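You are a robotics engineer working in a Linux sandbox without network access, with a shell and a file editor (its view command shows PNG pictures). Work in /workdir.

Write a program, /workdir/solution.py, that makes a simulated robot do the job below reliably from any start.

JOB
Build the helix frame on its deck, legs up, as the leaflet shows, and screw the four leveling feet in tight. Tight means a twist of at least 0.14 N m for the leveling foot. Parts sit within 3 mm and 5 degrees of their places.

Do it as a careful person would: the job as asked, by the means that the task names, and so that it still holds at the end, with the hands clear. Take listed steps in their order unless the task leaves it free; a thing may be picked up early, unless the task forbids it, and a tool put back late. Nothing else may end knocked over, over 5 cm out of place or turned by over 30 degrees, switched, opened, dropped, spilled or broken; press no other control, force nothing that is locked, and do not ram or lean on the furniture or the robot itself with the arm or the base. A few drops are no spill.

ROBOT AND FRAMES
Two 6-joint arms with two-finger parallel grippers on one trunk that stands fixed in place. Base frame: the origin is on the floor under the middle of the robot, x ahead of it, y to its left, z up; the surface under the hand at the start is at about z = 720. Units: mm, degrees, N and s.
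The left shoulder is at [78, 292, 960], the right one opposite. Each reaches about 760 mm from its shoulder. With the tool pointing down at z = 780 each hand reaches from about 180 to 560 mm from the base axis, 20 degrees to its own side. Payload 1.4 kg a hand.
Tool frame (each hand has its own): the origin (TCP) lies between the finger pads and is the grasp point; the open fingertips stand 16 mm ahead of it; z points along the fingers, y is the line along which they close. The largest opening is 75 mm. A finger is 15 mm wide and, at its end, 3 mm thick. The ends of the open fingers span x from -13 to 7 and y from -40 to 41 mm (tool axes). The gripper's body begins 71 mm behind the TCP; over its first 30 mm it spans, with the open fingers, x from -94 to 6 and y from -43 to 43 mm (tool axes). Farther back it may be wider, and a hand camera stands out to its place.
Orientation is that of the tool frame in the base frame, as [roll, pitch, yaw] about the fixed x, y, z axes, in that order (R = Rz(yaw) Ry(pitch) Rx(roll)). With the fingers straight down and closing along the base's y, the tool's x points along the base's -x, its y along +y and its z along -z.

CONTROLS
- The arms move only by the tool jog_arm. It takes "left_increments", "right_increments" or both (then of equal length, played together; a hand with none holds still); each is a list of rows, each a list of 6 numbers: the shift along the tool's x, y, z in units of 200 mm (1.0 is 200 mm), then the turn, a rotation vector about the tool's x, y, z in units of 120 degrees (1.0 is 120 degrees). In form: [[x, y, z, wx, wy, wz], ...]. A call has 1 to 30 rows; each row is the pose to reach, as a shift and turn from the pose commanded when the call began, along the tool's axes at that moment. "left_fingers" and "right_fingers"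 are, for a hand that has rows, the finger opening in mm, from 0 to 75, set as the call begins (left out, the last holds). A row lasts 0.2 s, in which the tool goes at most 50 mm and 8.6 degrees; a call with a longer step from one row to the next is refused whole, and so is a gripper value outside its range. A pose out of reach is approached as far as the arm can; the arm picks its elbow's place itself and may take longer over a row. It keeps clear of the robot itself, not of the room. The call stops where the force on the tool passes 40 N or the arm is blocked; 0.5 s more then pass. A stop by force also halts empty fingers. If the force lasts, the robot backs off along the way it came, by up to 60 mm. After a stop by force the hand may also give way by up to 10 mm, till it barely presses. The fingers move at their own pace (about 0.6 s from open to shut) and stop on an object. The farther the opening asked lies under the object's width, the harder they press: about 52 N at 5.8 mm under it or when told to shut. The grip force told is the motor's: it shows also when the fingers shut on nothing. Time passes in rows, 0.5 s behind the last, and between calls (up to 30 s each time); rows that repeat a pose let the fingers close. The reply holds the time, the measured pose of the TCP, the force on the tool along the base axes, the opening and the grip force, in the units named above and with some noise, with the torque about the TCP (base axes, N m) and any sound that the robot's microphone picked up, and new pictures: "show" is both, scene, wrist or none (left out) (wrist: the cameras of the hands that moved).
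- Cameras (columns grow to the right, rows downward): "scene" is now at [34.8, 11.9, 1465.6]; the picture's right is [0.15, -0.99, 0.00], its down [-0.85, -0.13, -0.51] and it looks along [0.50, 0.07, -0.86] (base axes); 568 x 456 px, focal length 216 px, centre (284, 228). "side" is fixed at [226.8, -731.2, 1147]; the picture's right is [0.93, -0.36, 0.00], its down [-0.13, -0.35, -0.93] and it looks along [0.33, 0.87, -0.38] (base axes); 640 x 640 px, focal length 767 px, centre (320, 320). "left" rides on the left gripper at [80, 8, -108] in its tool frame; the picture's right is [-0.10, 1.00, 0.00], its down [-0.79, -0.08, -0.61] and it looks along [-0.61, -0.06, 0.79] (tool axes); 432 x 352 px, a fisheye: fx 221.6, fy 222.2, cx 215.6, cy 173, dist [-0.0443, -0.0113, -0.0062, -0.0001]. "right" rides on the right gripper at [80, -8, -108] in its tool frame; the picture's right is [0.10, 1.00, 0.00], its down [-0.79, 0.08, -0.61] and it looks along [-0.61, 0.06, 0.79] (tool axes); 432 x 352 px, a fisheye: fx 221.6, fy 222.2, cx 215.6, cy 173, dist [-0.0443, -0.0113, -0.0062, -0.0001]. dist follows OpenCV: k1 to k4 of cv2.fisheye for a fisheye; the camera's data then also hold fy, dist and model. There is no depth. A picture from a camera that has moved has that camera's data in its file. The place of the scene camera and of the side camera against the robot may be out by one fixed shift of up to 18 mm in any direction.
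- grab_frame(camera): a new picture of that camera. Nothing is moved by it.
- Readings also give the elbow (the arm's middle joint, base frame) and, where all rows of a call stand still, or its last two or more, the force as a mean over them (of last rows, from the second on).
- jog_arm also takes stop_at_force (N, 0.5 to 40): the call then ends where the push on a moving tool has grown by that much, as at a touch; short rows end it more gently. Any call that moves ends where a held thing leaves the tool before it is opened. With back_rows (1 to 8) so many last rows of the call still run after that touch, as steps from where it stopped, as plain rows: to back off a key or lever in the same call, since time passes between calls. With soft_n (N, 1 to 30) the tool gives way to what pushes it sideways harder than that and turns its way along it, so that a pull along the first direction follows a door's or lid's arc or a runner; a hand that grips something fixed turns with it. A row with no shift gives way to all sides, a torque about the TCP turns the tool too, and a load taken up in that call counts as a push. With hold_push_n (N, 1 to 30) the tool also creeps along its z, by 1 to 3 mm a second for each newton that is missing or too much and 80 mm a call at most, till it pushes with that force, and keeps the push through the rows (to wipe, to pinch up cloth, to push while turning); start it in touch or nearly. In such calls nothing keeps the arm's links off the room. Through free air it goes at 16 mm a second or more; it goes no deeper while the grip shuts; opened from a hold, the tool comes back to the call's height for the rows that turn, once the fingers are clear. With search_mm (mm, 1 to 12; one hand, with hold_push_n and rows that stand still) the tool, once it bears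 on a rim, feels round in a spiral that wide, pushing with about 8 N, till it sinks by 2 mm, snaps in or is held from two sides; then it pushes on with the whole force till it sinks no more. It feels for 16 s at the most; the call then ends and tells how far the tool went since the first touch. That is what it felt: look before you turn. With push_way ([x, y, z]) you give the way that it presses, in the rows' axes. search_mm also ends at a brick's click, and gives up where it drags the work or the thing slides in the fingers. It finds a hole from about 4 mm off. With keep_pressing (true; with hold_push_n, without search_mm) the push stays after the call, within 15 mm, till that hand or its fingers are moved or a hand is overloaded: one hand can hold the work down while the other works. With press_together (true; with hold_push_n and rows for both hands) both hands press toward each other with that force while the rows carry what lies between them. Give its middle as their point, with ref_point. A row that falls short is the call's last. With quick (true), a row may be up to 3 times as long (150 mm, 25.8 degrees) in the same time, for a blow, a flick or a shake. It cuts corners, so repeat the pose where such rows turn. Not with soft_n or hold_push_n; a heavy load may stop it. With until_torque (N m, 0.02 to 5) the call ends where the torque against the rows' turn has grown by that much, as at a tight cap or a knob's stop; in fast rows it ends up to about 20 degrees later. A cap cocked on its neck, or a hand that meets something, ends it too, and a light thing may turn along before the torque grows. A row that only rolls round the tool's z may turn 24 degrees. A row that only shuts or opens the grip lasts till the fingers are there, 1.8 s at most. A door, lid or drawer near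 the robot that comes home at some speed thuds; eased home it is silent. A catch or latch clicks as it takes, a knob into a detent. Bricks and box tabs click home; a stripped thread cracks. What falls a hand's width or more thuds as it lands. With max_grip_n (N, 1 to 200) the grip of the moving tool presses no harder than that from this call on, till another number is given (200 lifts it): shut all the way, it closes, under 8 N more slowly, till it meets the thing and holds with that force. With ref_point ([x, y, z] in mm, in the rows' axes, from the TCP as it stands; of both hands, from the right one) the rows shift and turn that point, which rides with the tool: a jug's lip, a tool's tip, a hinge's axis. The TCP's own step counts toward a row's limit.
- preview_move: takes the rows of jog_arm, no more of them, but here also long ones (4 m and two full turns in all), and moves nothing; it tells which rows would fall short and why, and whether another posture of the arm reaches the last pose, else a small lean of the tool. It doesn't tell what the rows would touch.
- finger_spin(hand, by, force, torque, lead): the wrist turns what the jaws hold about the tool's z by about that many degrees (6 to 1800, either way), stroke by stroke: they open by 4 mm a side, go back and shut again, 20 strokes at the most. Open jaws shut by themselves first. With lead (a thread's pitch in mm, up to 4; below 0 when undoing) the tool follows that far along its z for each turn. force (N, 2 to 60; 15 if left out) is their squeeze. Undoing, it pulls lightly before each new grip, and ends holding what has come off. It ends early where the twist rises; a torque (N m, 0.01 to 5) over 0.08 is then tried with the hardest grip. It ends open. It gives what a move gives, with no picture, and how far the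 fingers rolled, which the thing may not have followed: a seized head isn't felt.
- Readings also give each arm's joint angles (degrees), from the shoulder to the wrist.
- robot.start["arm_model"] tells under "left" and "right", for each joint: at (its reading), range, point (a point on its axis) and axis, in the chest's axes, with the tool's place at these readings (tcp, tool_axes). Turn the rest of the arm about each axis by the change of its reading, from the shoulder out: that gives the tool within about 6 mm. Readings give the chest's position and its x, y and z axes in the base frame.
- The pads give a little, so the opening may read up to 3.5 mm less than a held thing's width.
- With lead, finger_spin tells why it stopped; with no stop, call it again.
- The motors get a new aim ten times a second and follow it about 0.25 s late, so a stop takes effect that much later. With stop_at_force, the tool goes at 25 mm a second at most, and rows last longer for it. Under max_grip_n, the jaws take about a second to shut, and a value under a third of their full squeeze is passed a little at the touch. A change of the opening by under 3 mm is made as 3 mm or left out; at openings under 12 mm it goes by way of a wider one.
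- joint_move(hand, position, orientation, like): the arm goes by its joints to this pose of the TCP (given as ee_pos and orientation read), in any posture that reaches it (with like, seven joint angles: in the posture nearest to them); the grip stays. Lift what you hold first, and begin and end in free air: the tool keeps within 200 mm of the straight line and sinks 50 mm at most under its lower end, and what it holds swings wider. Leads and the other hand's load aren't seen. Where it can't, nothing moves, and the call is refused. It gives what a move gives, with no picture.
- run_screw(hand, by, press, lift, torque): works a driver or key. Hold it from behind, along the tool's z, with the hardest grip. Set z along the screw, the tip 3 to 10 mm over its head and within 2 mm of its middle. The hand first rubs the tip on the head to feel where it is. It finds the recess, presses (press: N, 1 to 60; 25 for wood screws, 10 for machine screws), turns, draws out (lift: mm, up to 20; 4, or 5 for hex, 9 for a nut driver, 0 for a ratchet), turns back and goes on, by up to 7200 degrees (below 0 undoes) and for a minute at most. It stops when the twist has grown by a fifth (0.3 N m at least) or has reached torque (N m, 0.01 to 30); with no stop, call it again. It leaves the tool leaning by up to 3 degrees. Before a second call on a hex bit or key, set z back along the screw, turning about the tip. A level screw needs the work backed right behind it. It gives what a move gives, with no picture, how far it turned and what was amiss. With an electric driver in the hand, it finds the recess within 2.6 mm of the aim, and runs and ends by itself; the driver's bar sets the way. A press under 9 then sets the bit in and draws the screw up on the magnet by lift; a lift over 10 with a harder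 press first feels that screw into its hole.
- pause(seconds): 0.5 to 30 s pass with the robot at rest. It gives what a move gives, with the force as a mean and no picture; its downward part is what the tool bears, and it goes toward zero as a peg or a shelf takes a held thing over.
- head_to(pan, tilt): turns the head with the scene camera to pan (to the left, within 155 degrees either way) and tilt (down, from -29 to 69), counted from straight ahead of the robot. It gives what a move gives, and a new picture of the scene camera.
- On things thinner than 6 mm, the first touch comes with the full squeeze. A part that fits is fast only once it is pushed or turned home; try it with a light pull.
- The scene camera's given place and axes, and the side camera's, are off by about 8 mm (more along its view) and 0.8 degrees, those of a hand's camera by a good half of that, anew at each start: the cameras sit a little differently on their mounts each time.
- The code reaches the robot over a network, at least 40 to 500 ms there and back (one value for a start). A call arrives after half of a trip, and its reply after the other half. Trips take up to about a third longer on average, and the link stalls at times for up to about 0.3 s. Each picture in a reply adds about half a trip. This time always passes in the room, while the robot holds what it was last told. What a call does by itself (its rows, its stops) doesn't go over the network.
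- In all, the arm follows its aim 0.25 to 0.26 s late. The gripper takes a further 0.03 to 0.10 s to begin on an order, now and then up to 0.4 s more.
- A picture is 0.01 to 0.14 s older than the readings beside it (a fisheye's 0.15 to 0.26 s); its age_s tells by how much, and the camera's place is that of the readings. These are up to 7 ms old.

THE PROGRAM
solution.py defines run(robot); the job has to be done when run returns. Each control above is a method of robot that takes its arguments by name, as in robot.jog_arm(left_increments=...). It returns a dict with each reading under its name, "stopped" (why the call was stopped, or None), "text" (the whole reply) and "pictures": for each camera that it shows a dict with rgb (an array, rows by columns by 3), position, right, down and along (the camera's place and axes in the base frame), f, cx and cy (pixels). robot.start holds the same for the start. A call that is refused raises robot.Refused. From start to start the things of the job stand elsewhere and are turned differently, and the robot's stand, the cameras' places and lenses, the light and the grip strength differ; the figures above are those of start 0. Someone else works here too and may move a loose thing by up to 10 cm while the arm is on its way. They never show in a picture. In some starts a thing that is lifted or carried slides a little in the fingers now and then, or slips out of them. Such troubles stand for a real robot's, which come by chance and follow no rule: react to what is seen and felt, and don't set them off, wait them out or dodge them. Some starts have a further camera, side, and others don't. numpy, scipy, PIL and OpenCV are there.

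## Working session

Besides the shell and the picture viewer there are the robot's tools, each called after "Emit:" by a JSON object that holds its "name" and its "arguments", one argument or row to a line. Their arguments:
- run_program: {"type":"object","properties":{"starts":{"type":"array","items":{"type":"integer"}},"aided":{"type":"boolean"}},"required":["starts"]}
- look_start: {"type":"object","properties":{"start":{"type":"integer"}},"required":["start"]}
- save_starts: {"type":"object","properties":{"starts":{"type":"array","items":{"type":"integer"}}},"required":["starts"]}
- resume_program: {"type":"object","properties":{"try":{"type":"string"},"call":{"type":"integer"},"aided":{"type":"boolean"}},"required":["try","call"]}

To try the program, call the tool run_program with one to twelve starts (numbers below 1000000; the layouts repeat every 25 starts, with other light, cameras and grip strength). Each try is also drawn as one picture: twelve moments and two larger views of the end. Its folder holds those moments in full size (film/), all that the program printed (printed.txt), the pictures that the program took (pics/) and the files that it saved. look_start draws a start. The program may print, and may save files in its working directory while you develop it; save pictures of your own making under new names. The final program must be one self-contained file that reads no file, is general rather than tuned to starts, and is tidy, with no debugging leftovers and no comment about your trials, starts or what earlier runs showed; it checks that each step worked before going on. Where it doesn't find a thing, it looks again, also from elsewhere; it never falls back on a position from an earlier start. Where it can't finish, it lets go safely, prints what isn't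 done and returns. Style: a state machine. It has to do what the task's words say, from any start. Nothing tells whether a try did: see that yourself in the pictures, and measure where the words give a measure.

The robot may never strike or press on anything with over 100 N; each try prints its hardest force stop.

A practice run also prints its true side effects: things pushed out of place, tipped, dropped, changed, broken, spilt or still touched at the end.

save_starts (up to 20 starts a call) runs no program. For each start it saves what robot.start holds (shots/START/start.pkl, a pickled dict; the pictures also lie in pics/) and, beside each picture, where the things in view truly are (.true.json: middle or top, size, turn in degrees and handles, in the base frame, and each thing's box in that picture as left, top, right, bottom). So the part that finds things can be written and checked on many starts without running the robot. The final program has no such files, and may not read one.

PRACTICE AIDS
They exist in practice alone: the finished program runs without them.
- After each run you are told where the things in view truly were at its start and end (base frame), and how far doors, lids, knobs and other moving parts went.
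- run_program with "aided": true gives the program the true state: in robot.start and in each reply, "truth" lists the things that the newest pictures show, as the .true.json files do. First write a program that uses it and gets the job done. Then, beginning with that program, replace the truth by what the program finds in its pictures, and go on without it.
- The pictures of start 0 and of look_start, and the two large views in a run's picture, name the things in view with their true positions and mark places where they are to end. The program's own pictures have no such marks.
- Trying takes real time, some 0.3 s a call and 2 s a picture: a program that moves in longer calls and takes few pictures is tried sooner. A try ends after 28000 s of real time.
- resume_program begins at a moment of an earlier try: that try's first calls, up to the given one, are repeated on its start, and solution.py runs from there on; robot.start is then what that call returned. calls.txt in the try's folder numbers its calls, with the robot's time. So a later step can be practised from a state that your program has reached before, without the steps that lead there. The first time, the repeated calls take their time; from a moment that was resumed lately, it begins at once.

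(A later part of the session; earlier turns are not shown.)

```bash
cd /workdir/dev; cat devlib.py rec.py spy.py build.py; cat mock.py; cat rp.py; ls; ls /workdir; ls /workdir/tries 2>/dev/null | tail
```

```text
import glob, json, pickle, os, sys
def source(skip=()):
    return '\n\n'.join(open(f).read() for f in sorted(glob.glob('/workdir/dev/src/*.py')) if os.path.basename(f)[:2] not in skip)
for _f in sorted(glob.glob('/workdir/dev/src/*.py')):
    exec(compile(open(_f).read(),_f,'exec'))
np.set_printoptions(precision=2,suppress=True,linewidth=170)
def loadpic(base):
    p=json.load(open(base+'.json')); p['rgb']=cv2.imread(base+'.png')[:,:,::-1].copy(); return p
def things(s):
    seen={}
    for f in sorted(glob.glob(f'/workdir/shots/{s}/pics/*.true.json')):
        for t in json.load(open(f))['things']: seen[(t['name'],tuple(t['centre']))]=t
    return list(seen.values())
def overlay(fit,v=0,sc=2):
    view=fit.views[v]
    im=cv2.resize(view.rgb[:,:,::-1],None,fx=sc,fy=sc,interpolation=cv2.INTER_CUBIC).copy()
    scene=fit.layout(fit.x)
    for k,t in fit.traces:
        if k!=v: continue
        uv=view.project(carry(scene[v][t.index][1],t.points))
        for p,g in zip(uv,t.good):
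            c=np.rint((p+0.5)*sc-0.5).astype(int)
            cv2.circle(im,(int(c[0]),int(c[1])),1,(0,200,0) if g else (255,0,255),-1)
    return im
def sheet(ims,cols,path='/tmp/a.png'):
    h=max(i.shape[0] for i in ims);w=max(i.shape[1] for i in ims)
    out=np.zeros((h*(-(-len(ims)//cols)),w*cols,3),np.uint8)
    for k,i in enumerate(ims): out[k//cols*h:k//cols*h+i.shape[0],k%cols*w:k%cols*w+i.shape[1]]=i
    cv2.imwrite(path,out)
def records(run):
    import glob
    d=run if os.path.isdir(str(run)) else glob.glob(f'/workdir/runs/{run}*')[0]
    out=[];f=open(d+'/rec.pkl','rb')
    while True:
        try: n,k,r=pickle.load(f)
        except Exception: break
        for p in (r.get('pictures') or {}).values(): p['rgb']=cv2.imdecode(p['rgb'],1)
        out.append((n,k,r))
    return out
import pickle as _pk, time as _tm
class Recorder:
    """dev only: logs every call and reply"""
    def __init__(self, robot):
        self._r=robot; self.start=robot.start; self.Refused=robot.Refused; self.f=open('rec.pkl','wb'); self.n=0
        _pk.dump(('start',{},self.slim(robot.start)),self.f); self.f.flush()
    def slim(self,r):
        r=dict(r)
        if r.get('pictures'):
            r['pictures']={c:dict(p,rgb=cv2.imencode('.png',np.ascontiguousarray(p['rgb']))[1]) for c,p in r['pictures'].items()}
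        return r
    def __getattr__(self,name):
        def call(**k):
            r=getattr(self._r,name)(**k); self.n+=1
            _pk.dump((name,k,self.slim(r)),self.f); self.f.flush(); return r
        return call
_LOG=open('log.txt','a') if not globals().get('OFFLINE') else None
def log(*a):
    np.set_printoptions(precision=2,suppress=True,linewidth=200)
    _LOG.write(" ".join(map(str,a))+"\n");_LOG.flush()
# dev only: logging wrappers
import sys as _sys, traceback as _tb
_J=[None]
def _n(): return getattr(_J[0].robot,'n',0)
def _f(a): return '['+' '.join(f'{v:.1f}' for v in np.ravel(a))+']'
_NAMES={'long joist':'long joist','cross joist':'cross joist','leg':'frame leg','foot':'leveling foot'}
_MID={'long joist':-23.5,'cross joist':-20,'leg':-50,'foot':-6}
_TR={}
def _truth(part):
    """error of the estimate against the truth, relative to the deck"""
    tr=_TR.get('last');dk=_TR.get('deck')
    if not tr or not dk or part.kind not in _NAMES: return ''
    W=_J[0].world;D=planar(*dk['centre'][:2],720,dk['yaw']);E=W.frame('deck')
    if abs(wrap(yaw_of(D)-yaw_of(E)))>90: D=D@turn(z=180)
    P=D@inv(E)@W.pose(part);c=carry(P,(0,0,_MID[part.kind]))
    ts=[t for t in tr if t['name']==_NAMES[part.kind]]
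    if not ts: return 'T none'
    t=min(ts,key=lambda t:norm(c-t['centre']))
    return f"T est-true {_f(c-t['centre'])} z{t['centre'][2]:.0f} tilt {t['tilt']}/{np.degrees(np.arccos(np.clip(P[2,2],-1,1))):.0f}"
class Recorder2(Recorder):
    def __getattr__(self,name):
        c=Recorder.__getattr__(self,name)
        def call(**k):
            r=c(**k)
            if r.get('truth') and r.get('pictures'):
                _TR['last']=r['truth']
                for t in r['truth']:
                    if t['name']=='frame deck': _TR['deck']=t
            for p in (r.get('pictures') or {}).values(): p['call']=self.n
            if 'clock' in r: _TR['clock']=r['clock']
            extra=[l for l in r.get('text','').split('\n') if l and not l.startswith(('left','right','clock','chest','head'))]
            if name!='grab_frame' and (extra or r.get('stopped')): log(self.n,'  !',name,r.get('stopped'),str(extra)[:300])
            return r
        return call
def _wrap_state(name):
    o=getattr(Job,name)
    def f(self):
        r=self.route;log(_n(),f"== {name} t={_TR.get('clock',0):.0f}",'' if r is None or name in('choose','survey') else f'{r.part.kind} {r.hand} seat {r.seat} stop {r.stop} passed {r.passed} score {r.score:.1f} grasp {_f(KINDS[r.part.kind].grasps[r.grasp][:3,2:].T)}' if name=='take' else '')
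        return o(self)
    f.__name__=name;setattr(Job,name,f)
for _s in STATES_LOGGED if 'STATES_LOGGED' in globals() else 'survey turn_head find_feet draw_deck choose take hand_over bring seat let_go screw dropped recover give_up finish search set_down inspect'.split():
    if hasattr(Job,_s): _wrap_state(_s)
_oo=World.observe
_OBS=None if globals().get('OFFLINE') else open('obs.stream','wb')
_ov=World.view
def _view(self,reply,camera):
    v=_ov(self,reply,camera);v.call=reply['pictures'][camera].get('call',0);return v
World.view=_view
def _observe(self,views,free=None,wide=False):
    h=views[0].camera;b=inv(self.frame('deck'))@self.frame(h+' camera');old={i:i.pose for i in free or {}}
    if _OBS:
        _pk.dump(dict(n=_n(),mean=self.mean,cov=self.cov.astype(np.float32),angles=self.angles,openings=self.openings,wide=wide,items=[(i.kind,i.parent,i.pose,i.seat,i.lost) for i in self.items],
            views=[(v.camera,v.call) for v in views],free={self.items.index(i):s for i,s in (free or {}).items()},scene=self.scene_camera),_OBS);_OBS.flush()
    f=_oo(self,views,free,wide)
    log(_n(),'look',h[0],'+'*(len(views)-1),'ok' if f.sound else 'UNSOUND','%.2f/%d'%f.support(view=0),'inn',_f(gap(b,inv(self.frame('deck'))@self.frame(h+' camera'))),
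        *[f'| {i.kind} {f.share[i]:.2f}/{f.amount[i]:.0f} d{_f(gap(np.eye(4),inv(old[i])@i.pose))} {_truth(i)}' for i in free or {}])
    return f
World.observe=_observe
_om=Job.move_foot
def _move_foot(self,foot,pose):
    b=self.world.pose(foot);_om(self,foot,pose);log(_n(),'  foot moved',_f(gap(b,self.world.pose(foot))),_truth(foot))
Job.move_foot=_move_foot
_of=fit_foot
def fit_foot(*a):
    p,s=_of(*a);log('    fit_foot',len(a[0]),'%.2f'%s,'' if p is None else _f(p[:3,2:].T));return p,s
_omi=Job.misfit;_LM=[None]
def _misfit(self,part,seat):
    m=_omi(self,part,seat)
    if _LM[0]!=(_n(),_f(m)):
        _LM[0]=(_n(),_f(m));log(_n(),'  misfit',_f(m),'F',_f(self.arms[part.parent].reply[part.parent+'_contact_force']) if part.parent in HANDS else '')
    return m
Job.misfit=_misfit
_oc=Job.clasp
def _clasp(self,hand,part,grasp):
    e=gap(self.world.pose(part)@KINDS[part.kind].grasps[grasp],self.arms[hand].tool);ok=_oc(self,hand,part,grasp);log(_n(),'  clasp',ok,self.arms[hand].opening,'err',_f(e));return ok
Job.clasp=_clasp
_ot=Arm.torque;_LT=[None]
def _torque(self,point):
    t=_ot(self,point)
    if _LT[0]!=_n(): _LT[0]=_n();log(_n(),'  torque %.2f'%t,'lag6 %.1f'%(self.aim-self.angles)[5],'F',_f(self.reply[self.hand+'_contact_force']),self.opening)
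    return t
Arm.torque=_torque
_ost=Planner.stroke
def _stroke(self,foot):
    r=_ost(self,foot);log('  stroke',r[0],r[1],r[2][0],r[2][-1]);return r
Planner.stroke=_stroke
_op=Planner.pull
def _pull(self,edge):
    r=_op(self,edge);log('  pull',edge,_f(self.world.frame('deck')[:2,3]),'%.1f'%yaw_of(self.world.frame('deck')),_f(r));return r
Planner.pull=_pull
_print=print
def print(*a):
    log(_n(),'PRINT',*a);s=' '.join(map(str,a))
    if not s.endswith('in place') and not s.startswith(BASES): _print(s[:90])
_oi=Job.__init__
def _init(self,robot): _J[0]=self;_oi(self,robot)
Job.__init__=_init
def run(robot):
    try: Job(Recorder2(robot) if not globals().get('OFFLINE') else robot).run()
    except Exception as e:
        if globals().get('OFFLINE'): raise
        log(_tb.format_exc());_print('CRASH',repr(e)[:150])
import sys,glob,os
skip=('90',) if len(sys.argv)>1 and not os.environ.get('MAIN') else ()
parts=[open(f).read().strip('\n') for f in sorted(glob.glob('/workdir/dev/src/*.py')) if os.path.basename(f)[:2] not in skip]
parts+=[open(f).read().strip('\n') for f in sys.argv[1:]]
open('/workdir/solution.py','w').write('\n\n\n'.join(parts)+'\n')
compile(open('/workdir/solution.py').read(),'solution.py','exec')
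"""kinematic mock: perfect arms and perfect sight; checks row limits and collisions.  python3 mock.py LAYOUTS"""
from devlib import *
import devlib,time,types,traceback,t15
G=devlib.__dict__
class Mock:
    class Refused(Exception): pass
    def __init__(s,n):
        s.start=pickle.load(open(f'/workdir/shots/{n}/start.pkl','rb'));s.layout=n
        s.ch={h:Chain(s.start['arm_model'][h],np.array(s.start['chest position'])) for h in HANDS}
        s.q={h:np.array(s.start[h+'_joint angles'])[JOINTS] for h in HANDS};s.op={h:75. for h in HANDS}
        s.P={h:s.ch[h].pose(s.q[h]) for h in HANDS};s.t=0;s.n=0;s.turned=0;s.tq=0;s.state='';s.hits={};s.pics=0
    def reply(s,show=None):
        r={'stopped':None,'text':'','clock':s.t,'pictures':{}};s.n+=1;s.t+=.8
        for h in HANDS:
            P=s.P[h];r.update({h+'_ee_pos':P[:3,3],h+'_orientation':to_euler(P[:3,:3]),h+'_joint angles':np.insert(s.q[h],2,0),h+'_opening':s.op[h],h+'_torque':[0,0,s.tq],h+'_contact_force':np.zeros(3),h+'_grasp_force':0})
        return r
    def check(s,h,qs):
        W=s.job.world
        if not s.job.planner.fences: return
        part=s.job.route.part if s.job.route else None
        R=s.job.planner.relief([part])
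        for q in qs:
            T=W.tool(h,q);pts=carry(T,hand_points(s.op[h]));a=R.above(pts,-2).min()
            if a<-1 and s.state!='draw_deck' and (s.caller=='travel' or s.state not in('seat','let_go') and a<-4): s.hits[s.state+' hand']=min(s.hits.get(s.state+' hand',0),round(a))
            held=W.held(h)
            if held and s.caller=='travel':
                a=R.above(carry(T@held.pose,held.shape.skin),-2).min()
                if a<3: s.hits[s.state+' part']=min(s.hits.get(s.state+' part',9),round(a))
            o=other(h);d=cKDTree(carry(W.tool(o,s.q[o]),hand_points(s.op[o]))).query(pts)[0].min()
            if d<15 and s.caller=='travel': s.hits[s.state+' arms']=min(s.hits.get(s.state+' arms',99),round(d))
    def joint_move(s,hand,position,orientation,like):
        s.q[hand]=np.array(like)[JOINTS];s.P[hand]=s.ch[hand].pose(s.q[hand]);s.t+=1;return s.reply()
    def grab_frame(s,camera): s.pics+=1;return s.reply()
    def head_to(s,**k): return s.reply()
    def pause(s,seconds): s.t+=seconds;return s.reply()
    def jog_arm(s,quick=False,show=None,**k):
        f=sys._getframe(2);s.caller=f.f_code.co_name;s.pics+=bool(show)
        for h in HANDS:
            rows=k.get(h+'_increments')
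            if rows is None: continue
            assert 1<=len(rows)<=30
            P0=s.P[h];last=P0;qs=[]
            if h+'_fingers' in k:
                o=k[h+'_fingers'];assert 0<=o<=75,o
                if o==0:
                    part=s.job.route.part if s.job.route else None
                    if s.state=='draw_deck': o=9
                    else:
                        kind=KINDS[part.kind];T=inv(s.job.world.pose(part))@s.job.world.tool(h)
                        o=kind.widths[np.linalg.norm(kind.grasps-T,axis=(1,2)).argmin()]-1
                s.op[h]=o
            for r in rows:
                P=P0@rigid(rot(np.array(r[3:])*120),np.array(r[:3])*200);g=gap(last,P);m=3 if quick else 1
                assert norm(g[:3])<=50*m and norm(g[3:])<=8.6*m,g
                if s.state=='screw' and s.op[h]<35: s.turned-=g[5]
                last=P;q,sp=s.ch[h].solve(P);qs.append(q);s.t+=.2
                if sp<0 or (q<s.ch[h].limits[:,0]).any() or (q>s.ch[h].limits[:,1]).any(): s.hits[s.state+' limit']=s.hits.get(s.state+' limit',0)+1
            s.check(h,qs[::2]);s.q[h]=qs[-1];s.P[h]=last
            s.tq=.6 if s.state=='screw' and s.turned>1440 and s.op[h]<35 else 0
        return s.reply()
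def patch():
    def view(self,reply,camera): return types.SimpleNamespace(camera=camera)
    def observe(self,views,free=None,wide=False):
        return types.SimpleNamespace(sound=True,views=views,share=collections.defaultdict(lambda:1.),amount=collections.defaultdict(lambda:300.))
    World.view=view;World.observe=observe
    def locate(view,base,items,*a):
        W=M[0].job.world
        if M[0].n>20: return W.frame(base),1.
        return dict(zip(BASES,t15.truth_frames(M[0].layout)))[base],1.
    G['locate']=locate;G['table_edge']=lambda v,d:t15.EDGE[M[0].layout]
    def feet():
        return [planar(*t['centre'],t['yaw']*1.0)@turn(y=t['tilt'])@shift(z=6 if t['tilt']!=48 else 3) for t in things(M[0].layout) if 'foot' in t['name']]
    G['dark_spots']=lambda v,r,c:[p[:3,3] for p in feet()]
    G['fit_lying_foot']=lambda v,r,c,sp:(min(feet(),key=lambda p:norm(p[:3,3]-c)),1.)
    G['fit_foot']=lambda v,c,a,*r:(aligned(shift(*c),a),1.)
    for name in 'survey find_feet draw_deck choose take hand_over bring seat let_go screw finish set_down inspect'.split():
        if hasattr(Job,name):
            def wrapit(o,name):
                def f(self):
                    M[0].state=name;M[0].turned=0
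                    if name=='take': r=self.route;M[0].txt+=f" {r.part.kind[0] if r.part.kind!='leg' else 'g'}{r.hand[0].upper()}{'p' if r.passed else 'r' if r.stop!=r.seat else ''}{r.score:.0f}"
                    return o(self)
                return f
            setattr(Job,name,wrapit(getattr(Job,name),name))
M=[None]
if __name__=='__main__':
    patch()
    for n in map(int,sys.argv[1:]):
        m=M[0]=Mock(n);m.txt='';said=[];G['print']=lambda *a:said.append(' '.join(map(str,a)))
        t=time.process_time();m.job=Job(m)
        try: m.job.run()
        except Exception: said.append(traceback.format_exc()[-900:])
        sys.stdout.write(f"{n} t={m.t:.0f} calls={m.n} pics={m.pics} cpu={time.process_time()-t:.0f}{m.txt} {m.hits} {[x for x in said if not x.endswith('in place') and not x.startswith(BASES) and 'is built' not in x][:4]}\n");sys.stdout.flush()
"""replays a run with its own solution.py and stores the state before every observe in RUN/obs.pkl;
   load(run) gives (R, obs); state(R,o) rebuilds a World of the present source for one of them."""
from devlib import *
import copy
class Done(Exception): pass
class Fake:
    class Refused(Exception): pass
    def __init__(s,R): s.R=R;s.start=R[0][2];s.n=0
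    def __getattr__(s,name):
        def call(**k):
            s.n+=1
            if s.n>=len(s.R) or s.R[s.n][0]!=name: raise Done(f'{s.n} {name}')
            return dict(s.R[s.n][2])
        return call
def rundir(run): return run if os.path.isdir(str(run)) else glob.glob(f'/workdir/runs/{run}')[0]
def make(run):
    d=rundir(run);R=records(d);g={'OFFLINE':True,'__name__':'sol'};exec(compile(open(d+'/solution.py').read(),'sol','exec'),g)
    g['log']=lambda *a:None;g['_print']=lambda *a:None;robot=Fake(R);obs=[];W=g['World'];oo=W.observe;ov=W.view
    def view(self,reply,camera):
        v=ov(self,reply,camera);v.call=next(i for i in range(robot.n,-1,-1) if camera in (R[i][2].get('pictures') or {}) and R[i][2]['pictures'][camera] is reply['pictures'][camera]);return v
    def observe(self,views,free=None,wide=False):
        obs.append(dict(n=robot.n,mean=self.mean.copy(),cov=self.cov.copy(),angles=dict(self.angles),openings=dict(self.openings),wide=wide,
            items=[(i.kind,i.parent,i.pose.copy(),i.seat,i.lost) for i in self.items],views=[(v.camera,v.call) for v in views],
            free={self.items.index(i):s for i,s in (free or {}).items()},scene=self.scene_camera))
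        return oo(self,views,free,wide)
    W.observe=observe;W.view=view
    try: g['run'](robot)
    except Done as e: print('replay ended',e)
    pickle.dump(obs,open(d+'/obs.pkl','wb'))
def load(run):
    d=rundir(run)
    if os.path.exists(d+'/obs.stream'):
        O=[];f=open(d+'/obs.stream','rb')
        while True:
            try: O.append(pickle.load(f));O[-1]['cov']=O[-1]['cov'].astype(float)
            except Exception: return records(d),O
    if not os.path.exists(d+'/obs.pkl'): make(run)
    return records(d),pickle.load(open(d+'/obs.pkl','rb'))
def state(R,o):
    W=World(R[0][2]);W.mean,W.cov,W.angles,W.openings,W.scene_camera=o['mean'].copy(),o['cov'].copy(),dict(o['angles']),dict(o['openings']),o['scene']
    for k,p,pose,seat,lost in o['items']:
        sh=DECK if k=='deck' else {'joist rack':JOIST_RACK,'leg rack':LEG_RACK}[p] if k=='rack' else KINDS[k].shape
        it=Item(k,sh,p,pose.copy());it.seat,it.lost=seat,lost;W.items.append(it)
    return W,[W.view(R[c][2],cam) for cam,c in o['views']],{W.items[i]:s for i,s in o['free'].items()}
def redo(R,o):
    W,V,F=state(R,o);old=W.observe(V,F,o['wide']);return W,old,F
load=functools.lru_cache(None)(load)
def show(pairs,sc=2,cols=3,crop=None):
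    ims=[]
    for run,n in [(r,n) for r,ns in pairs for n in ns]:
        R,O=load(run)
        o=next(o for o in O if o['n']==n);W,V,F=state(R,o)
        keep={i:i.pose for i in F};fit=W.observe(V,F,o['wide'])
        for i,p in keep.items(): i.pose=p
        im=overlay(fit,0,sc)
        if crop and F:
            i=list(F)[0];c=(V[0].pixels(carry(W.pose(i),(0,0,-25 if i.kind=='leg' else 0)))*sc).astype(int);im=cv2.getRectSubPix(im,(crop,crop),(float(c[0]),float(c[1])))
        cv2.putText(im,str(n),(5,20),0,.7,(0,255,255),2);ims.append(im)
    sheet(ims,cols)
if __name__=='__main__':
    for r in sys.argv[1:]: make(r)
aims.py
build.py
cam0.py
camdata.pkl
devlib.py
dims.py
exp1.py
exp2.py
exp3.py
exp4.py
exp5.py
exp6.py
exp7.py
exp8.py
expbase.py
kin.py
kin0.py
mk.sh
mock.py
mounts.pkl
pv.py
rec.py
replay.py
rp.py
spy.py
src
t1.py
t10.py
t11.py
t12.py
t13.py
t14.py
t15.py
t16.py
t17.py
t18.py
t19.py
t2.py
t20.py
t21.py
t3.py
t4.py
t5.py
t6.py
t7.py
t8.py
t9.py
dev
pics
runs
shots
solution.py
start0
```

```bash
cd /workdir; ls runs; ls runs/013*; ls runs/013*0/ | head -20; cat dev/pv.py dev/aims.py dev/t15.py
```

```text
003_start2
004_start0
005_start18
005_start2
005_start21
005_start6
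006_start18
006_start6
007_start18
007_start2
007_start21
007_start6
008_start2
008_start43
008_start6
009_start2
009_start21
009_start23
009_start4
009_start43
009_start6
010_start11
010_start43
010_start6
011_start29
011_start30
011_start32
011_start33
011_start35
011_start41
011_start42
011_start48
012_start0
012_start11
012_start18
012_start6
013_start0
013_start11
013_start6
014_start11
014_start6
runs/013_start0:
calls.txt
film
film.png
log.txt
obs.pkl
pics
printed.txt
rec.pkl
solution.py

runs/013_start11:
calls.txt
film
film.png
log.txt
obs.pkl
pics
printed.txt
rec.pkl
solution.py

runs/013_start6:
calls.txt
film
film.png
log.txt
obs.pkl
pics
printed.txt
rec.pkl
solution.py
calls.txt
film
film.png
log.txt
obs.pkl
pics
printed.txt
rec.pkl
solution.py
"""python3 pv.py RUN calls... [-s scale] [-c cols]: raw pictures of those calls"""
from devlib import *
a=sys.argv[1:];sc=1.;cols=4
if '-s' in a: i=a.index('-s');sc=float(a[i+1]);del a[i:i+2]
if '-c' in a: i=a.index('-c');cols=int(a[i+1]);del a[i:i+2]
if os.path.exists('/tmp/a.png'): os.remove('/tmp/a.png')
ims=[]
for x in a:
    if 'start' in x: R=records('/workdir/runs/'+x);continue
    for c,p in R[int(x)][2]['pictures'].items():
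        im=cv2.resize(p['rgb'][:,:,::-1],None,fx=sc,fy=sc,interpolation=cv2.INTER_CUBIC).copy();cv2.putText(im,x+c[0],(5,20),0,.7,(0,255,255),2);ims.append(im)
sheet(ims,cols)
from rp import *
def track(R):
    """per call: hand, commanded joint rows, joints before and after"""
    s=R[0][2];ch={h:Chain(s['arm_model'][h],np.array(s['chest position'])) for h in HANDS};P={};out=[]
    def q(r,h): return ch[h].sharpen(np.array(r[h+'_joint angles'])[JOINTS],rigid(from_euler(r[h+'_orientation']),r[h+'_ee_pos']))
    def ik(h,T):
        a=ch[h].solve(T)[0]
        for _ in range(2): a=a+np.linalg.solve(ch[h].jacobian(a),gap(ch[h].pose(a),T))
        return a
    last={h:q(s,h) for h in HANDS}
    for n,(nm,k,r) in enumerate(R):
        if nm=='joint_move': P[k['hand']]=rigid(from_euler(k['orientation']),k['position'])
        if nm=='jog_arm':
            for h in HANDS:
                if h+'_increments' in k:
                    T=[P[h]@rigid(rot(np.array(x[3:])*120),np.array(x[:3])*200) for x in k[h+'_increments']];P[h]=T[-1]
                    out.append(dict(n=n,h=h,aims=np.array([ik(h,t) for t in T]),before=last[h],after=q(r,h),k=k,r=r,ch=ch[h]))
                    if r['stopped']: P[h]=ch[h].pose(q(r,h))
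        if 'left_ee_pos' in r: last={h:q(r,h) for h in HANDS}
    return out
if __name__=='__main__':
    R=records('/workdir/runs/'+sys.argv[1]);a,b=int(sys.argv[2]),int(sys.argv[3])
    for c in track(R):
        if a<=c['n']<=b:
            A=c['aims'];sw=abs(np.diff(A[:,1],2)).max() if len(A)>2 else 0
            print(c['n'],c['h'][0],len(A),'shk' if sw>2 else '   ','q',c['after'].round(0),'lag',(A[-1]-c['after']).round(2),'mv',(c['after']-c['before']).round(1))
from devlib import *
import time
EDGE=[266,334,190,326,214,298,210,270,190,246,202,206,250,246,274,326,242,270,206,246,358,182,262,218,274]
def truth_frames(s):
    T=things(s);t=[t for t in T if t['name']=='frame deck'][0];D=planar(*t['centre'][:2],720,t['yaw'])
    J=np.array(sorted([t['centre'] for t in T if 'joist' in t['name'] and 'rack' not in t['name']],key=lambda c:c[1]));d=J[-1]-J[0]
    JR=planar(*J.mean(0)[:2],720,np.degrees(np.arctan2(-d[0],d[1])))
    L=np.array(sorted([t['centre'] for t in T if t['name']=='frame leg']));d=L[-1]-L[0]
    LR=planar(*L.mean(0)[:2],720,np.degrees(np.arctan2(d[1],d[0])))@shift(0,50)
    return D,JR,LR
def setup(s,dx=0,dy=0):
    W=World(pickle.load(open(f'/workdir/shots/{s}/start.pkl','rb')));D,JR,LR=truth_frames(s)
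    W.place('deck',shift(dx,dy)@D);W.place('joist rack',JR);W.place('leg rack',LR)
    W.items=[Item('deck',DECK,'deck',np.eye(4)),Item('rack',JOIST_RACK,'joist rack',np.eye(4)),Item('rack',LEG_RACK,'leg rack',np.eye(4))]
    W.items+=[Item(k,KINDS[k].shape,'joist rack',b) for k,b in JOIST_BERTHS]+[Item('leg',LEG,'leg rack',b) for b in LEG_BERTHS]
    for t in things(s):
        if 'foot' in t['name']:
            P=planar(*t['centre'],t['yaw']*1.0)@turn(y=t['tilt'])
            W.items.append(Item('foot',FOOT,'table',shift(z=-TABLE)@P@shift(z=6 if t['tilt']!=48 else 3)))
    P=Planner(W);P.fences=fences(D,JR);return W,P,D
def simulate(W,P):
    out=[]
    for name,kind in KINDS.items():
        parts=[i for i in W.items if i.kind==name];seats=list(range(len(kind.seats)));txt=''
        while parts:
            r=P.next_route(parts,seats)
            if r is None: txt+=f' FAIL{len(parts)}';break
            txt+=f" {r.hand[0].upper()}{'p' if r.passed else 'r' if r.stop!=r.seat else ''}{r.score:.0f}"
            r.part.parent,r.part.pose='deck',kind.seats[r.seat];parts.remove(r.part);seats.remove(r.seat)
        out.append(txt)
    return '|'.join(out)
def strokes(W):
    out=[]
    for S in KINDS['foot'].seats:
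        T=np.array([W.frame('deck')@S@head_grasp(y,0) for y in range(0,360,10)])
        out.append(max((W.room(h,T)>7).sum()*10 for h in HANDS))
    return out
if __name__=='__main__':
  for s in map(int,sys.argv[1:]):
    D=truth_frames(s)[0];dx=min(0,max(EDGE[s]+105,370)-D[0,3]);t=time.time()
    W,P,D=setup(s,dx);print(s,D[:2,3].round(),int(dx),simulate(W,P),strokes(W),round(time.time()-t))
```

View /workdir/start0/pics/000_side.png

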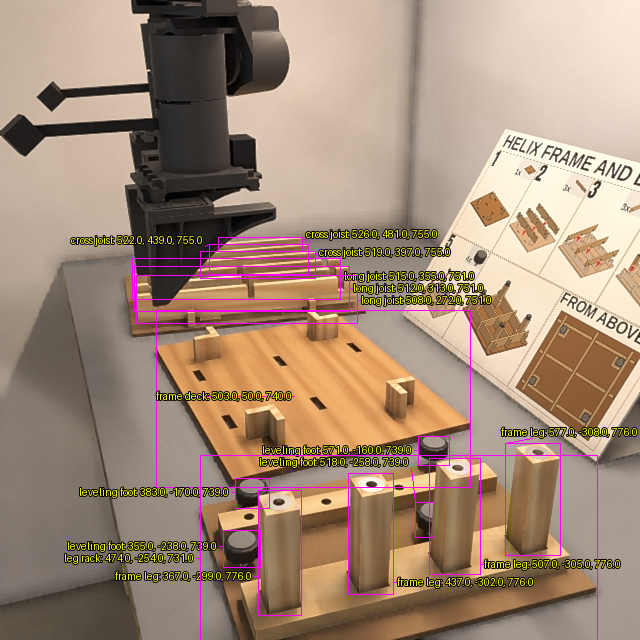

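```bash
cd /workdir/dev; grep -n "leg" ../runs/013_start0/log.txt | cut -c1-210 | head -60
```

```text
4:3 PRINT leg rack 0.7217015966134653
165:122 == take t=329 leg right seat 1 stop 1 passed False score 9.3 grasp [0.7 0.0 -0.7 -4.9 0.0 -19.9]
166:124 look r  ok 0.92/252 inn [1.6 0.6 1.0 0.2 -0.1 0.1] | leg 0.73/17 d[0.1 -0.1 0.0 0.0 0.0 -0.0] T est-true [1.1 -1.1 0.0] z776 tilt 0/0
167:125 look r  ok 0.84/414 inn [0.2 -0.1 -0.0 0.3 -0.1 0.1] | leg 0.10/0 d[0.0 0.0 0.0 0.0 0.0 0.0] T est-true [1.1 -0.9 0.0] z776 tilt 0/0
170:130 look r + ok 0.94/534 inn [1.2 3.1 -1.6 0.4 -0.3 -0.2] | leg 0.77/33 d[0.5 -0.0 0.9 -0.0 -0.4 0.0] T est-true [-1.3 1.6 0.2] z843 tilt 2/1
172:131 look r  ok 0.92/545 inn [0.1 -1.3 1.9 -0.2 -0.2 0.1] | leg 0.68/23 d[0.1 -0.0 -0.0 -0.0 -0.1 0.0] T est-true [-1.6 0.9 3.0] z828 tilt 1/0
182:140 look r  ok 0.89/642 inn [1.0 -0.1 -1.1 0.0 -0.1 -0.2] | leg 0.51/34 d[0.2 -0.7 0.8 -0.1 -0.0 -0.2] T est-true [-0.5 -0.3 0.8] z779 tilt 0/0
184:140 PRINT leg 2 is in place
186:140 == take t=383 leg right seat 0 stop 0 passed False score 14.5 grasp [0.5 0.0 -0.9 -4.2 0.0 -18.7]
187:141 look r  ok 0.85/355 inn [-0.6 0.4 -0.1 0.1 0.2 0.1] | leg 0.38/25 d[0.0 0.0 0.0 0.0 0.0 0.0] T est-true [1.4 -0.9 0.0] z776 tilt 0/0
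188:141 PRINT the leg is not where it was
192:143 PRINT leg rack 0.8818945418543004
217:151 == take t=412 leg right seat 0 stop 0 passed False score 14.5 grasp [0.5 0.0 -0.9 -4.2 0.0 -18.7]
218:152 look r  ok 0.86/351 inn [-0.4 0.1 0.5 0.1 0.2 0.0] | leg 0.44/29 d[0.4 -0.1 0.0 -0.2 -0.2 -0.0] T est-true [2.0 -0.6 0.0] z776 tilt 0/0
219:152 PRINT the leg is not where it was
223:154 PRINT leg rack 0.889584126379901
248:162 == take t=441 leg right seat 0 stop 0 passed False score 14.5 grasp [0.5 0.0 -0.9 -4.2 0.0 -18.7]
249:163 look r  ok 0.94/307 inn [-0.7 -0.2 -0.1 -0.1 0.2 0.1] | leg 0.85/38 d[0.5 0.1 0.0 -0.2 -0.1 0.1] T est-true [2.1 -1.0 0.0] z776 tilt 0/0
250:164 look r  ok 0.88/642 inn [-0.1 0.1 0.1 -0.1 -0.0 0.1] | leg 0.54/36 d[-0.2 0.1 0.0 -0.1 -0.0 0.1] T est-true [1.9 -0.8 0.0] z776 tilt 0/0
253:168 look r + ok 0.87/526 inn [0.8 0.7 -2.1 0.2 -0.1 -0.0] | leg 0.64/27 d[-1.4 0.0 6.5 0.0 1.6 -0.0] T est-true [0.3 -3.9 6.5] z841 tilt 0/1
254:168 PRINT the leg has slid in the fingers
256:170 look r + ok 0.86/512 inn [-0.6 -0.7 -0.4 0.1 -0.0 0.1] | leg 0.64/27 d[0.3 0.0 -0.3 0.0 1.3 -0.0] T est-true [0.6 -4.5 5.9] z839 tilt 2/1
258:171 look r  ok 0.86/519 inn [0.1 -0.4 -1.1 0.1 -0.1 0.1] | leg 0.68/28 d[0.6 0.0 0.1 0.0 -0.5 -0.0] T est-true [-0.3 -3.1 5.9] z821 tilt 2/0
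265:176 PRINT the leg didn't go home
267:178 look r + ok 0.86/518 inn [-0.1 -0.5 -1.1 0.0 -0.1 -0.1] | leg 0.68/28 d[0.4 0.0 -0.1 0.0 -0.1 -0.0] T est-true [-0.5 -2.9 5.0] z834 tilt 2/0
269:179 look r  ok 0.85/512 inn [0.1 -0.3 -0.8 -0.0 -0.1 0.0] | leg 0.74/31 d[0.1 -0.0 -0.0 0.0 0.0 0.0] T est-true [0.3 -3.0 5.5] z822 tilt 2/0
276:185 PRINT the leg didn't go home
278:187 look r + ok 0.83/498 inn [0.4 -0.6 -1.6 0.2 -0.1 0.0] | leg 0.62/27 d[-0.0 0.0 -1.3 0.0 -0.8 -0.0] T est-true [0.3 -2.8 4.5] z833 tilt 2/1
280:188 look r  ok 0.83/511 inn [-0.6 -1.3 -0.6 -0.0 -0.0 0.1] | leg 0.65/28 d[-0.0 0.0 -0.0 0.0 -0.0 -0.0] T est-true [0.3 -2.6 3.9] z826 tilt 1/0
287:193 PRINT the leg didn't go home
289:195 look r + ok 0.84/513 inn [-0.2 -0.4 -0.7 0.1 -0.0 -0.0] | leg 0.66/29 d[0.1 -0.0 -0.0 0.0 0.1 0.0] T est-true [0.3 -2.5 4.3] z834 tilt 1/0
291:196 look r  ok 0.82/500 inn [-0.5 -1.3 -0.7 -0.1 -0.0 0.2] | leg 0.71/30 d[0.0 -0.0 0.0 0.0 0.0 0.0] T est-true [-0.1 -2.1 4.3] z825 tilt 1/0
298:202 PRINT the leg didn't go home
300:204 look r + ok 0.84/506 inn [0.6 0.0 -1.5 0.1 -0.1 -0.0] | leg 0.71/27 d[0.5 -0.0 -0.4 -0.0 0.1 0.0] T est-true [-0.2 -1.6 3.7] z834 tilt 1/0
302:205 look r  ok 0.82/504 inn [-0.4 -0.7 -0.4 -0.0 -0.0 0.1] | leg 0.76/32 d[-0.0 -0.0 0.2 0.0 0.1 0.0] T est-true [-0.0 -1.7 4.2] z824 tilt 1/0
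308:210 PRINT the leg didn't go home
310:212 look r + ok 0.82/501 inn [0.1 -0.4 -1.5 0.1 -0.1 0.1] | leg 0.70/30 d[0.3 -0.0 -0.0 -0.0 0.1 0.0] T est-true [-0.1 -1.5 3.6] z830 tilt 1/0
312:213 look r  ok 0.82/502 inn [-0.5 -0.9 0.1 0.1 0.0 0.1] | leg 0.72/31 d[-0.1 0.0 0.0 0.0 0.0 -0.0] T est-true [0.0 -1.5 4.0] z825 tilt 2/0
319:219 PRINT the leg didn't go home
321:221 look r + ok 0.83/494 inn [-0.1 -1.2 -1.1 0.1 -0.1 0.1] | leg 0.74/31 d[1.3 -0.0 0.9 -0.0 1.3 0.0] T est-true [-0.0 -2.0 5.3] z830 tilt 2/1
323:222 look r  ok 0.82/501 inn [-0.2 -0.0 -1.0 0.1 -0.1 0.1] | leg 0.75/32 d[-0.0 -0.0 -0.0 -0.0 0.0 0.0] T est-true [-0.6 -2.1 4.7] z823 tilt 3/0
330:227 PRINT the leg didn't go home
332:229 look r + ok 0.84/507 inn [-0.2 -0.5 -0.7 0.1 -0.0 0.0] | leg 0.78/33 d[0.3 -0.0 -0.1 -0.0 0.2 0.0] T est-true [-0.9 -2.6 5.3] z832 tilt 3/0
334:230 look r  ok 0.83/506 inn [-0.4 -1.0 -0.5 -0.0 -0.0 0.1] | leg 0.78/34 d[-0.0 -0.0 -0.0 -0.0 -0.0 0.0] T est-true [-0.3 -2.3 4.6] z821 tilt 3/0
341:235 PRINT the leg didn't go home
343:237 look r + ok 0.84/507 inn [0.1 0.0 -0.5 0.1 -0.1 -0.1] | leg 0.64/28 d[0.1 -0.0 -0.1 -0.0 0.2 0.0] T est-true [-0.8 -2.5 5.3] z836 tilt 4/1
345:238 look r  ok 0.83/500 inn [-0.5 -1.3 -0.3 -0.1 0.0 0.1] | leg 0.81/35 d[0.1 0.0 0.0 0.0 -0.1 0.0] T est-true [-0.0 -2.4 4.7] z825 tilt 3/0
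352:243 PRINT the leg didn't go home
354:245 look r + ok 0.84/505 inn [-0.2 0.0 -0.6 0.1 -0.0 -0.1] | leg 0.70/30 d[-0.2 -0.0 0.0 -0.0 0.1 0.0] T est-true [1.3 -0.4 4.5] z836 tilt 4/1
356:246 look r  ok 0.82/499 inn [0.1 -0.4 -0.6 -0.0 -0.0 -0.0] | leg 0.78/34 d[0.0 -0.0 0.0 -0.0 -0.0 0.0] T est-true [1.0 -0.3 4.7] z823 tilt 3/0
363:252 PRINT the leg didn't go home
366:253 PRINT not done: 3 x leg, 4 x foot
```

```bash
cd /workdir/dev; grep -n "leg" ../runs/013_start6/log.txt | cut -c1-210 | head -70
```

```text
4:3 PRINT leg rack 0.6646385013640115
148:108 == take t=294 leg right seat 2 stop 2 passed False score 13.6 grasp [-0.0 -0.7 -0.7 0.0 4.9 -19.9]
149:110 look r  ok 0.82/490 inn [-1.5 1.1 -0.6 0.4 0.0 -0.3] | leg 0.88/64 d[-0.2 -0.3 0.0 -0.2 -0.2 0.1] T est-true [-0.7 -1.3 0.0] z776 tilt 0/0
150:111 look r  ok 0.80/378 inn [-1.1 -0.6 0.9 -0.1 -0.1 -0.1] | leg 0.81/32 d[-0.1 -0.0 -0.0 -0.1 0.2 0.0] T est-true [-1.0 -1.3 0.0] z776 tilt 0/0
153:116 look r + ok 0.87/335 inn [-0.4 1.5 -4.9 0.2 0.7 0.2] | leg 0.31/6 d[0.0 0.0 0.0 0.0 0.0 0.0] T est-true [0.8 -0.4 -1.7] z839 tilt 1/1
155:117 look r  ok 0.88/374 inn [-0.7 -0.5 -1.4 -0.1 0.1 -0.0] | leg 0.74/22 d[0.0 0.1 -0.0 0.1 -0.0 -0.0] T est-true [0.0 -0.0 -1.5] z827 tilt 0/0
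162:124 look r  ok 0.93/443 inn [-0.5 -0.0 -1.8 -0.0 0.0 0.1] | leg 0.83/20 d[0.0 0.0 -0.0 -0.0 0.5 -0.0] T est-true [1.0 -1.9 0.0] z779 tilt 0/0
164:124 PRINT leg 3 is in place
166:124 == take t=339 leg right seat 3 stop 3 passed False score 15.4 grasp [0.3 0.0 -1.0 -3.2 0.0 -17.7]
167:125 look r  ok 0.89/415 inn [-0.9 -0.5 1.0 -0.3 -0.0 -0.1] | leg 0.59/38 d[-0.3 0.1 -0.0 0.1 -0.0 -0.1] T est-true [-0.4 -1.0 -0.0] z776 tilt 0/0
168:126 look r  ok 0.84/369 inn [0.2 0.1 0.3 -0.1 0.0 0.1] | leg 0.45/33 d[-0.7 -0.1 -0.1 -0.3 0.0 -0.1] T est-true [-1.5 -1.2 -0.1] z776 tilt 0/0
171:131 look r + ok 0.89/597 inn [-0.9 -1.2 -2.7 -0.3 0.3 -0.4] | leg 0.61/26 d[0.5 0.0 2.9 0.0 0.0 -0.0] T est-true [1.6 0.5 3.3] z843 tilt 1/1
173:132 look r  ok 0.88/577 inn [0.7 1.2 -1.0 -0.1 0.1 0.0] | leg 0.68/29 d[-0.1 0.0 -0.0 0.0 0.1 -0.0] T est-true [1.3 0.7 2.8] z826 tilt 0/0
180:137 PRINT the leg didn't go home
182:139 look r + ok 0.87/567 inn [-0.2 -0.1 -1.3 -0.2 0.2 -0.2] | leg 0.64/27 d[0.1 0.0 0.1 0.0 -0.0 -0.0] T est-true [0.8 0.1 3.0] z833 tilt 0/0
184:140 look r  ok 0.86/562 inn [-0.1 1.0 -0.4 0.1 0.2 -0.0] | leg 0.65/28 d[-0.1 0.0 -0.0 0.0 0.1 -0.0] T est-true [1.2 -1.0 2.4] z826 tilt 0/0
192:146 PRINT the leg didn't go home
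194:148 look r + ok 0.85/554 inn [0.1 0.8 -1.3 -0.1 0.1 -0.0] | leg 0.65/28 d[0.3 -0.0 -0.2 0.0 -0.0 -0.0] T est-true [1.0 -0.1 2.1] z833 tilt 1/1
196:149 look r  ok 0.85/555 inn [-0.1 0.5 -0.2 0.0 0.1 -0.1] | leg 0.67/29 d[-0.0 -0.0 -0.0 0.0 0.1 -0.0] T est-true [1.3 -0.7 2.2] z826 tilt 1/0
203:156 look r  ok 0.89/712 inn [-0.8 0.6 -2.0 -0.2 0.2 0.2] | leg 0.84/54 d[0.2 -0.5 0.1 -0.2 -0.2 0.3] T est-true [1.8 -0.1 0.1] z779 tilt 0/0
205:156 PRINT leg 4 is in place
207:156 == take t=437 leg right seat 0 stop 0 passed False score 16.3 grasp [0.0 0.0 -1.0 -2.0 0.0 -17.0]
208:157 look r  ok 0.91/1105 inn [0.9 0.5 -0.4 0.1 -0.5 -0.0] | leg 0.35/20 d[0.0 0.0 0.0 0.0 0.0 0.0] T est-true [-1.3 0.4 0.0] z776 tilt 0/0
209:157 PRINT the leg is not where it was
213:159 PRINT leg rack 0.8310067814293166
238:167 == take t=465 leg right seat 0 stop 0 passed False score 16.3 grasp [0.0 0.0 -1.0 -2.0 0.0 -17.0]
239:168 look r  ok 0.91/1047 inn [0.4 0.1 -0.5 0.0 -0.3 -0.1] | leg 0.38/22 d[0.0 0.0 0.0 0.0 0.0 0.0] T est-true [-1.6 0.5 0.0] z776 tilt 0/0
240:168 PRINT the leg is not where it was
244:170 PRINT leg rack 0.8269023330354116
269:178 == take t=493 leg right seat 0 stop 0 passed False score 16.3 grasp [0.0 0.0 -1.0 -2.0 0.0 -17.0]
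270:179 look r  ok 0.91/1107 inn [0.3 0.0 -0.4 -0.0 -0.3 0.1] | leg 0.31/18 d[0.0 0.0 0.0 0.0 0.0 0.0] T est-true [-1.6 0.6 0.0] z776 tilt 0/0
271:179 PRINT the leg is not where it was
275:181 PRINT leg rack 0.8355764214919145
300:189 == take t=521 leg right seat 0 stop 0 passed False score 16.3 grasp [0.0 0.0 -1.0 -2.0 0.0 -17.0]
301:190 look r  ok 0.91/1071 inn [0.2 -0.1 -0.4 -0.1 -0.3 0.0] | leg 0.32/18 d[0.0 0.0 0.0 0.0 0.0 0.0] T est-true [-1.6 0.5 0.0] z776 tilt 0/0
302:190 PRINT the leg is not where it was
306:192 PRINT leg rack 0.8330559579211227
331:200 == take t=549 leg right seat 0 stop 0 passed False score 16.3 grasp [0.0 0.0 -1.0 -2.0 0.0 -17.0]
332:201 look r  ok 0.91/1062 inn [0.2 0.1 -0.3 -0.0 -0.3 -0.0] | leg 0.31/18 d[0.0 0.0 0.0 0.0 0.0 0.0] T est-true [-1.5 0.6 0.0] z776 tilt 0/0
333:201 PRINT the leg is not where it was
337:203 PRINT leg rack 0.8315971687161627
362:211 == take t=576 leg right seat 0 stop 0 passed False score 16.3 grasp [0.0 0.0 -1.0 -2.0 0.0 -17.0]
363:212 look r  ok 0.91/1088 inn [0.2 -0.4 -0.0 -0.1 -0.3 0.0] | leg 0.30/17 d[0.0 0.0 0.0 0.0 0.0 0.0] T est-true [-1.6 0.5 0.0] z776 tilt 0/0
364:212 PRINT the leg is not where it was
368:214 PRINT leg rack 0.8354033757614983
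393:222 == take t=604 leg right seat 0 stop 0 passed False score 16.3 grasp [0.0 0.0 -1.0 -2.0 0.0 -17.0]
394:223 look r  ok 0.90/1065 inn [0.5 0.5 -0.1 0.1 -0.3 0.1] | leg 0.29/17 d[0.0 0.0 0.0 0.0 0.0 0.0] T est-true [-1.6 0.6 0.0] z776 tilt 0/0
395:223 PRINT the leg is not where it was
399:225 PRINT leg rack 0.8384194053208138
424:233 == take t=633 leg right seat 1 stop 1 passed False score 14.8 grasp [0.0 0.0 -1.0 -2.0 0.0 -17.0]
425:234 look r  ok 0.93/1011 inn [0.2 0.0 -0.1 -0.2 -0.3 0.1] | leg 0.35/21 d[0.0 0.0 0.0 0.0 0.0 0.0] T est-true [-1.6 -0.8 0.0] z776 tilt 0/0
426:234 PRINT the leg is not where it was
430:236 PRINT leg rack 0.8386394222372896
455:244 == take t=660 leg right seat 0 stop 0 passed False score 16.3 grasp [0.0 0.0 -1.0 -2.0 0.0 -17.0]
456:245 look r  ok 0.91/1078 inn [-0.0 -0.1 -0.4 -0.0 -0.3 0.1] | leg 0.31/18 d[0.0 0.0 0.0 0.0 0.0 0.0] T est-true [-1.6 0.5 0.0] z776 tilt 0/0
457:245 PRINT the leg is not where it was
461:247 PRINT leg rack 0.8315971687161628
486:255 == take t=688 leg right seat 0 stop 0 passed False score 16.3 grasp [0.0 0.0 -1.0 -2.0 0.0 -17.0]
487:256 look r  ok 0.91/1053 inn [-0.1 -0.1 -0.4 -0.1 -0.3 0.1] | leg 0.32/18 d[0.0 0.0 0.0 0.0 0.0 0.0] T est-true [-1.7 0.6 0.0] z776 tilt 0/0
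488:256 PRINT the leg is not where it was
492:258 PRINT leg rack 0.8379100276348096
517:266 == take t=716 leg right seat 0 stop 0 passed False score 16.3 grasp [0.0 0.0 -1.0 -2.0 0.0 -17.0]
518:267 look r  ok 0.91/1089 inn [-0.1 -0.1 -0.3 -0.0 -0.3 0.0] | leg 0.31/18 d[0.0 0.0 0.0 0.0 0.0 0.0] T est-true [-1.6 0.5 0.0] z776 tilt 0/0
519:267 PRINT the leg is not where it was
523:269 PRINT leg rack 0.8332290036515388
548:277 == take t=744 leg right seat 1 stop 1 passed False score 14.8 grasp [0.0 0.0 -1.0 -2.0 0.0 -17.0]
549:278 look r  ok 0.93/1010 inn [-0.1 -0.2 -0.0 -0.2 -0.3 0.1] | leg 0.38/22 d[0.0 0.0 0.0 0.0 0.0 0.0] T est-true [-1.7 -0.9 0.0] z776 tilt 0/0
550:278 PRINT the leg is not where it was
554:280 PRINT leg rack 0.8344555637921093
579:288 == take t=772 leg right seat 0 stop 0 passed False score 16.3 grasp [0.0 0.0 -1.0 -2.0 0.0 -17.0]
```

```bash
cd /workdir/dev; python3 pv.py 013_start0 124 125 130 131 141 168 013_start6 111 131 157 -s 1.3 -c 3 && echo ok
```

```text
ok
```

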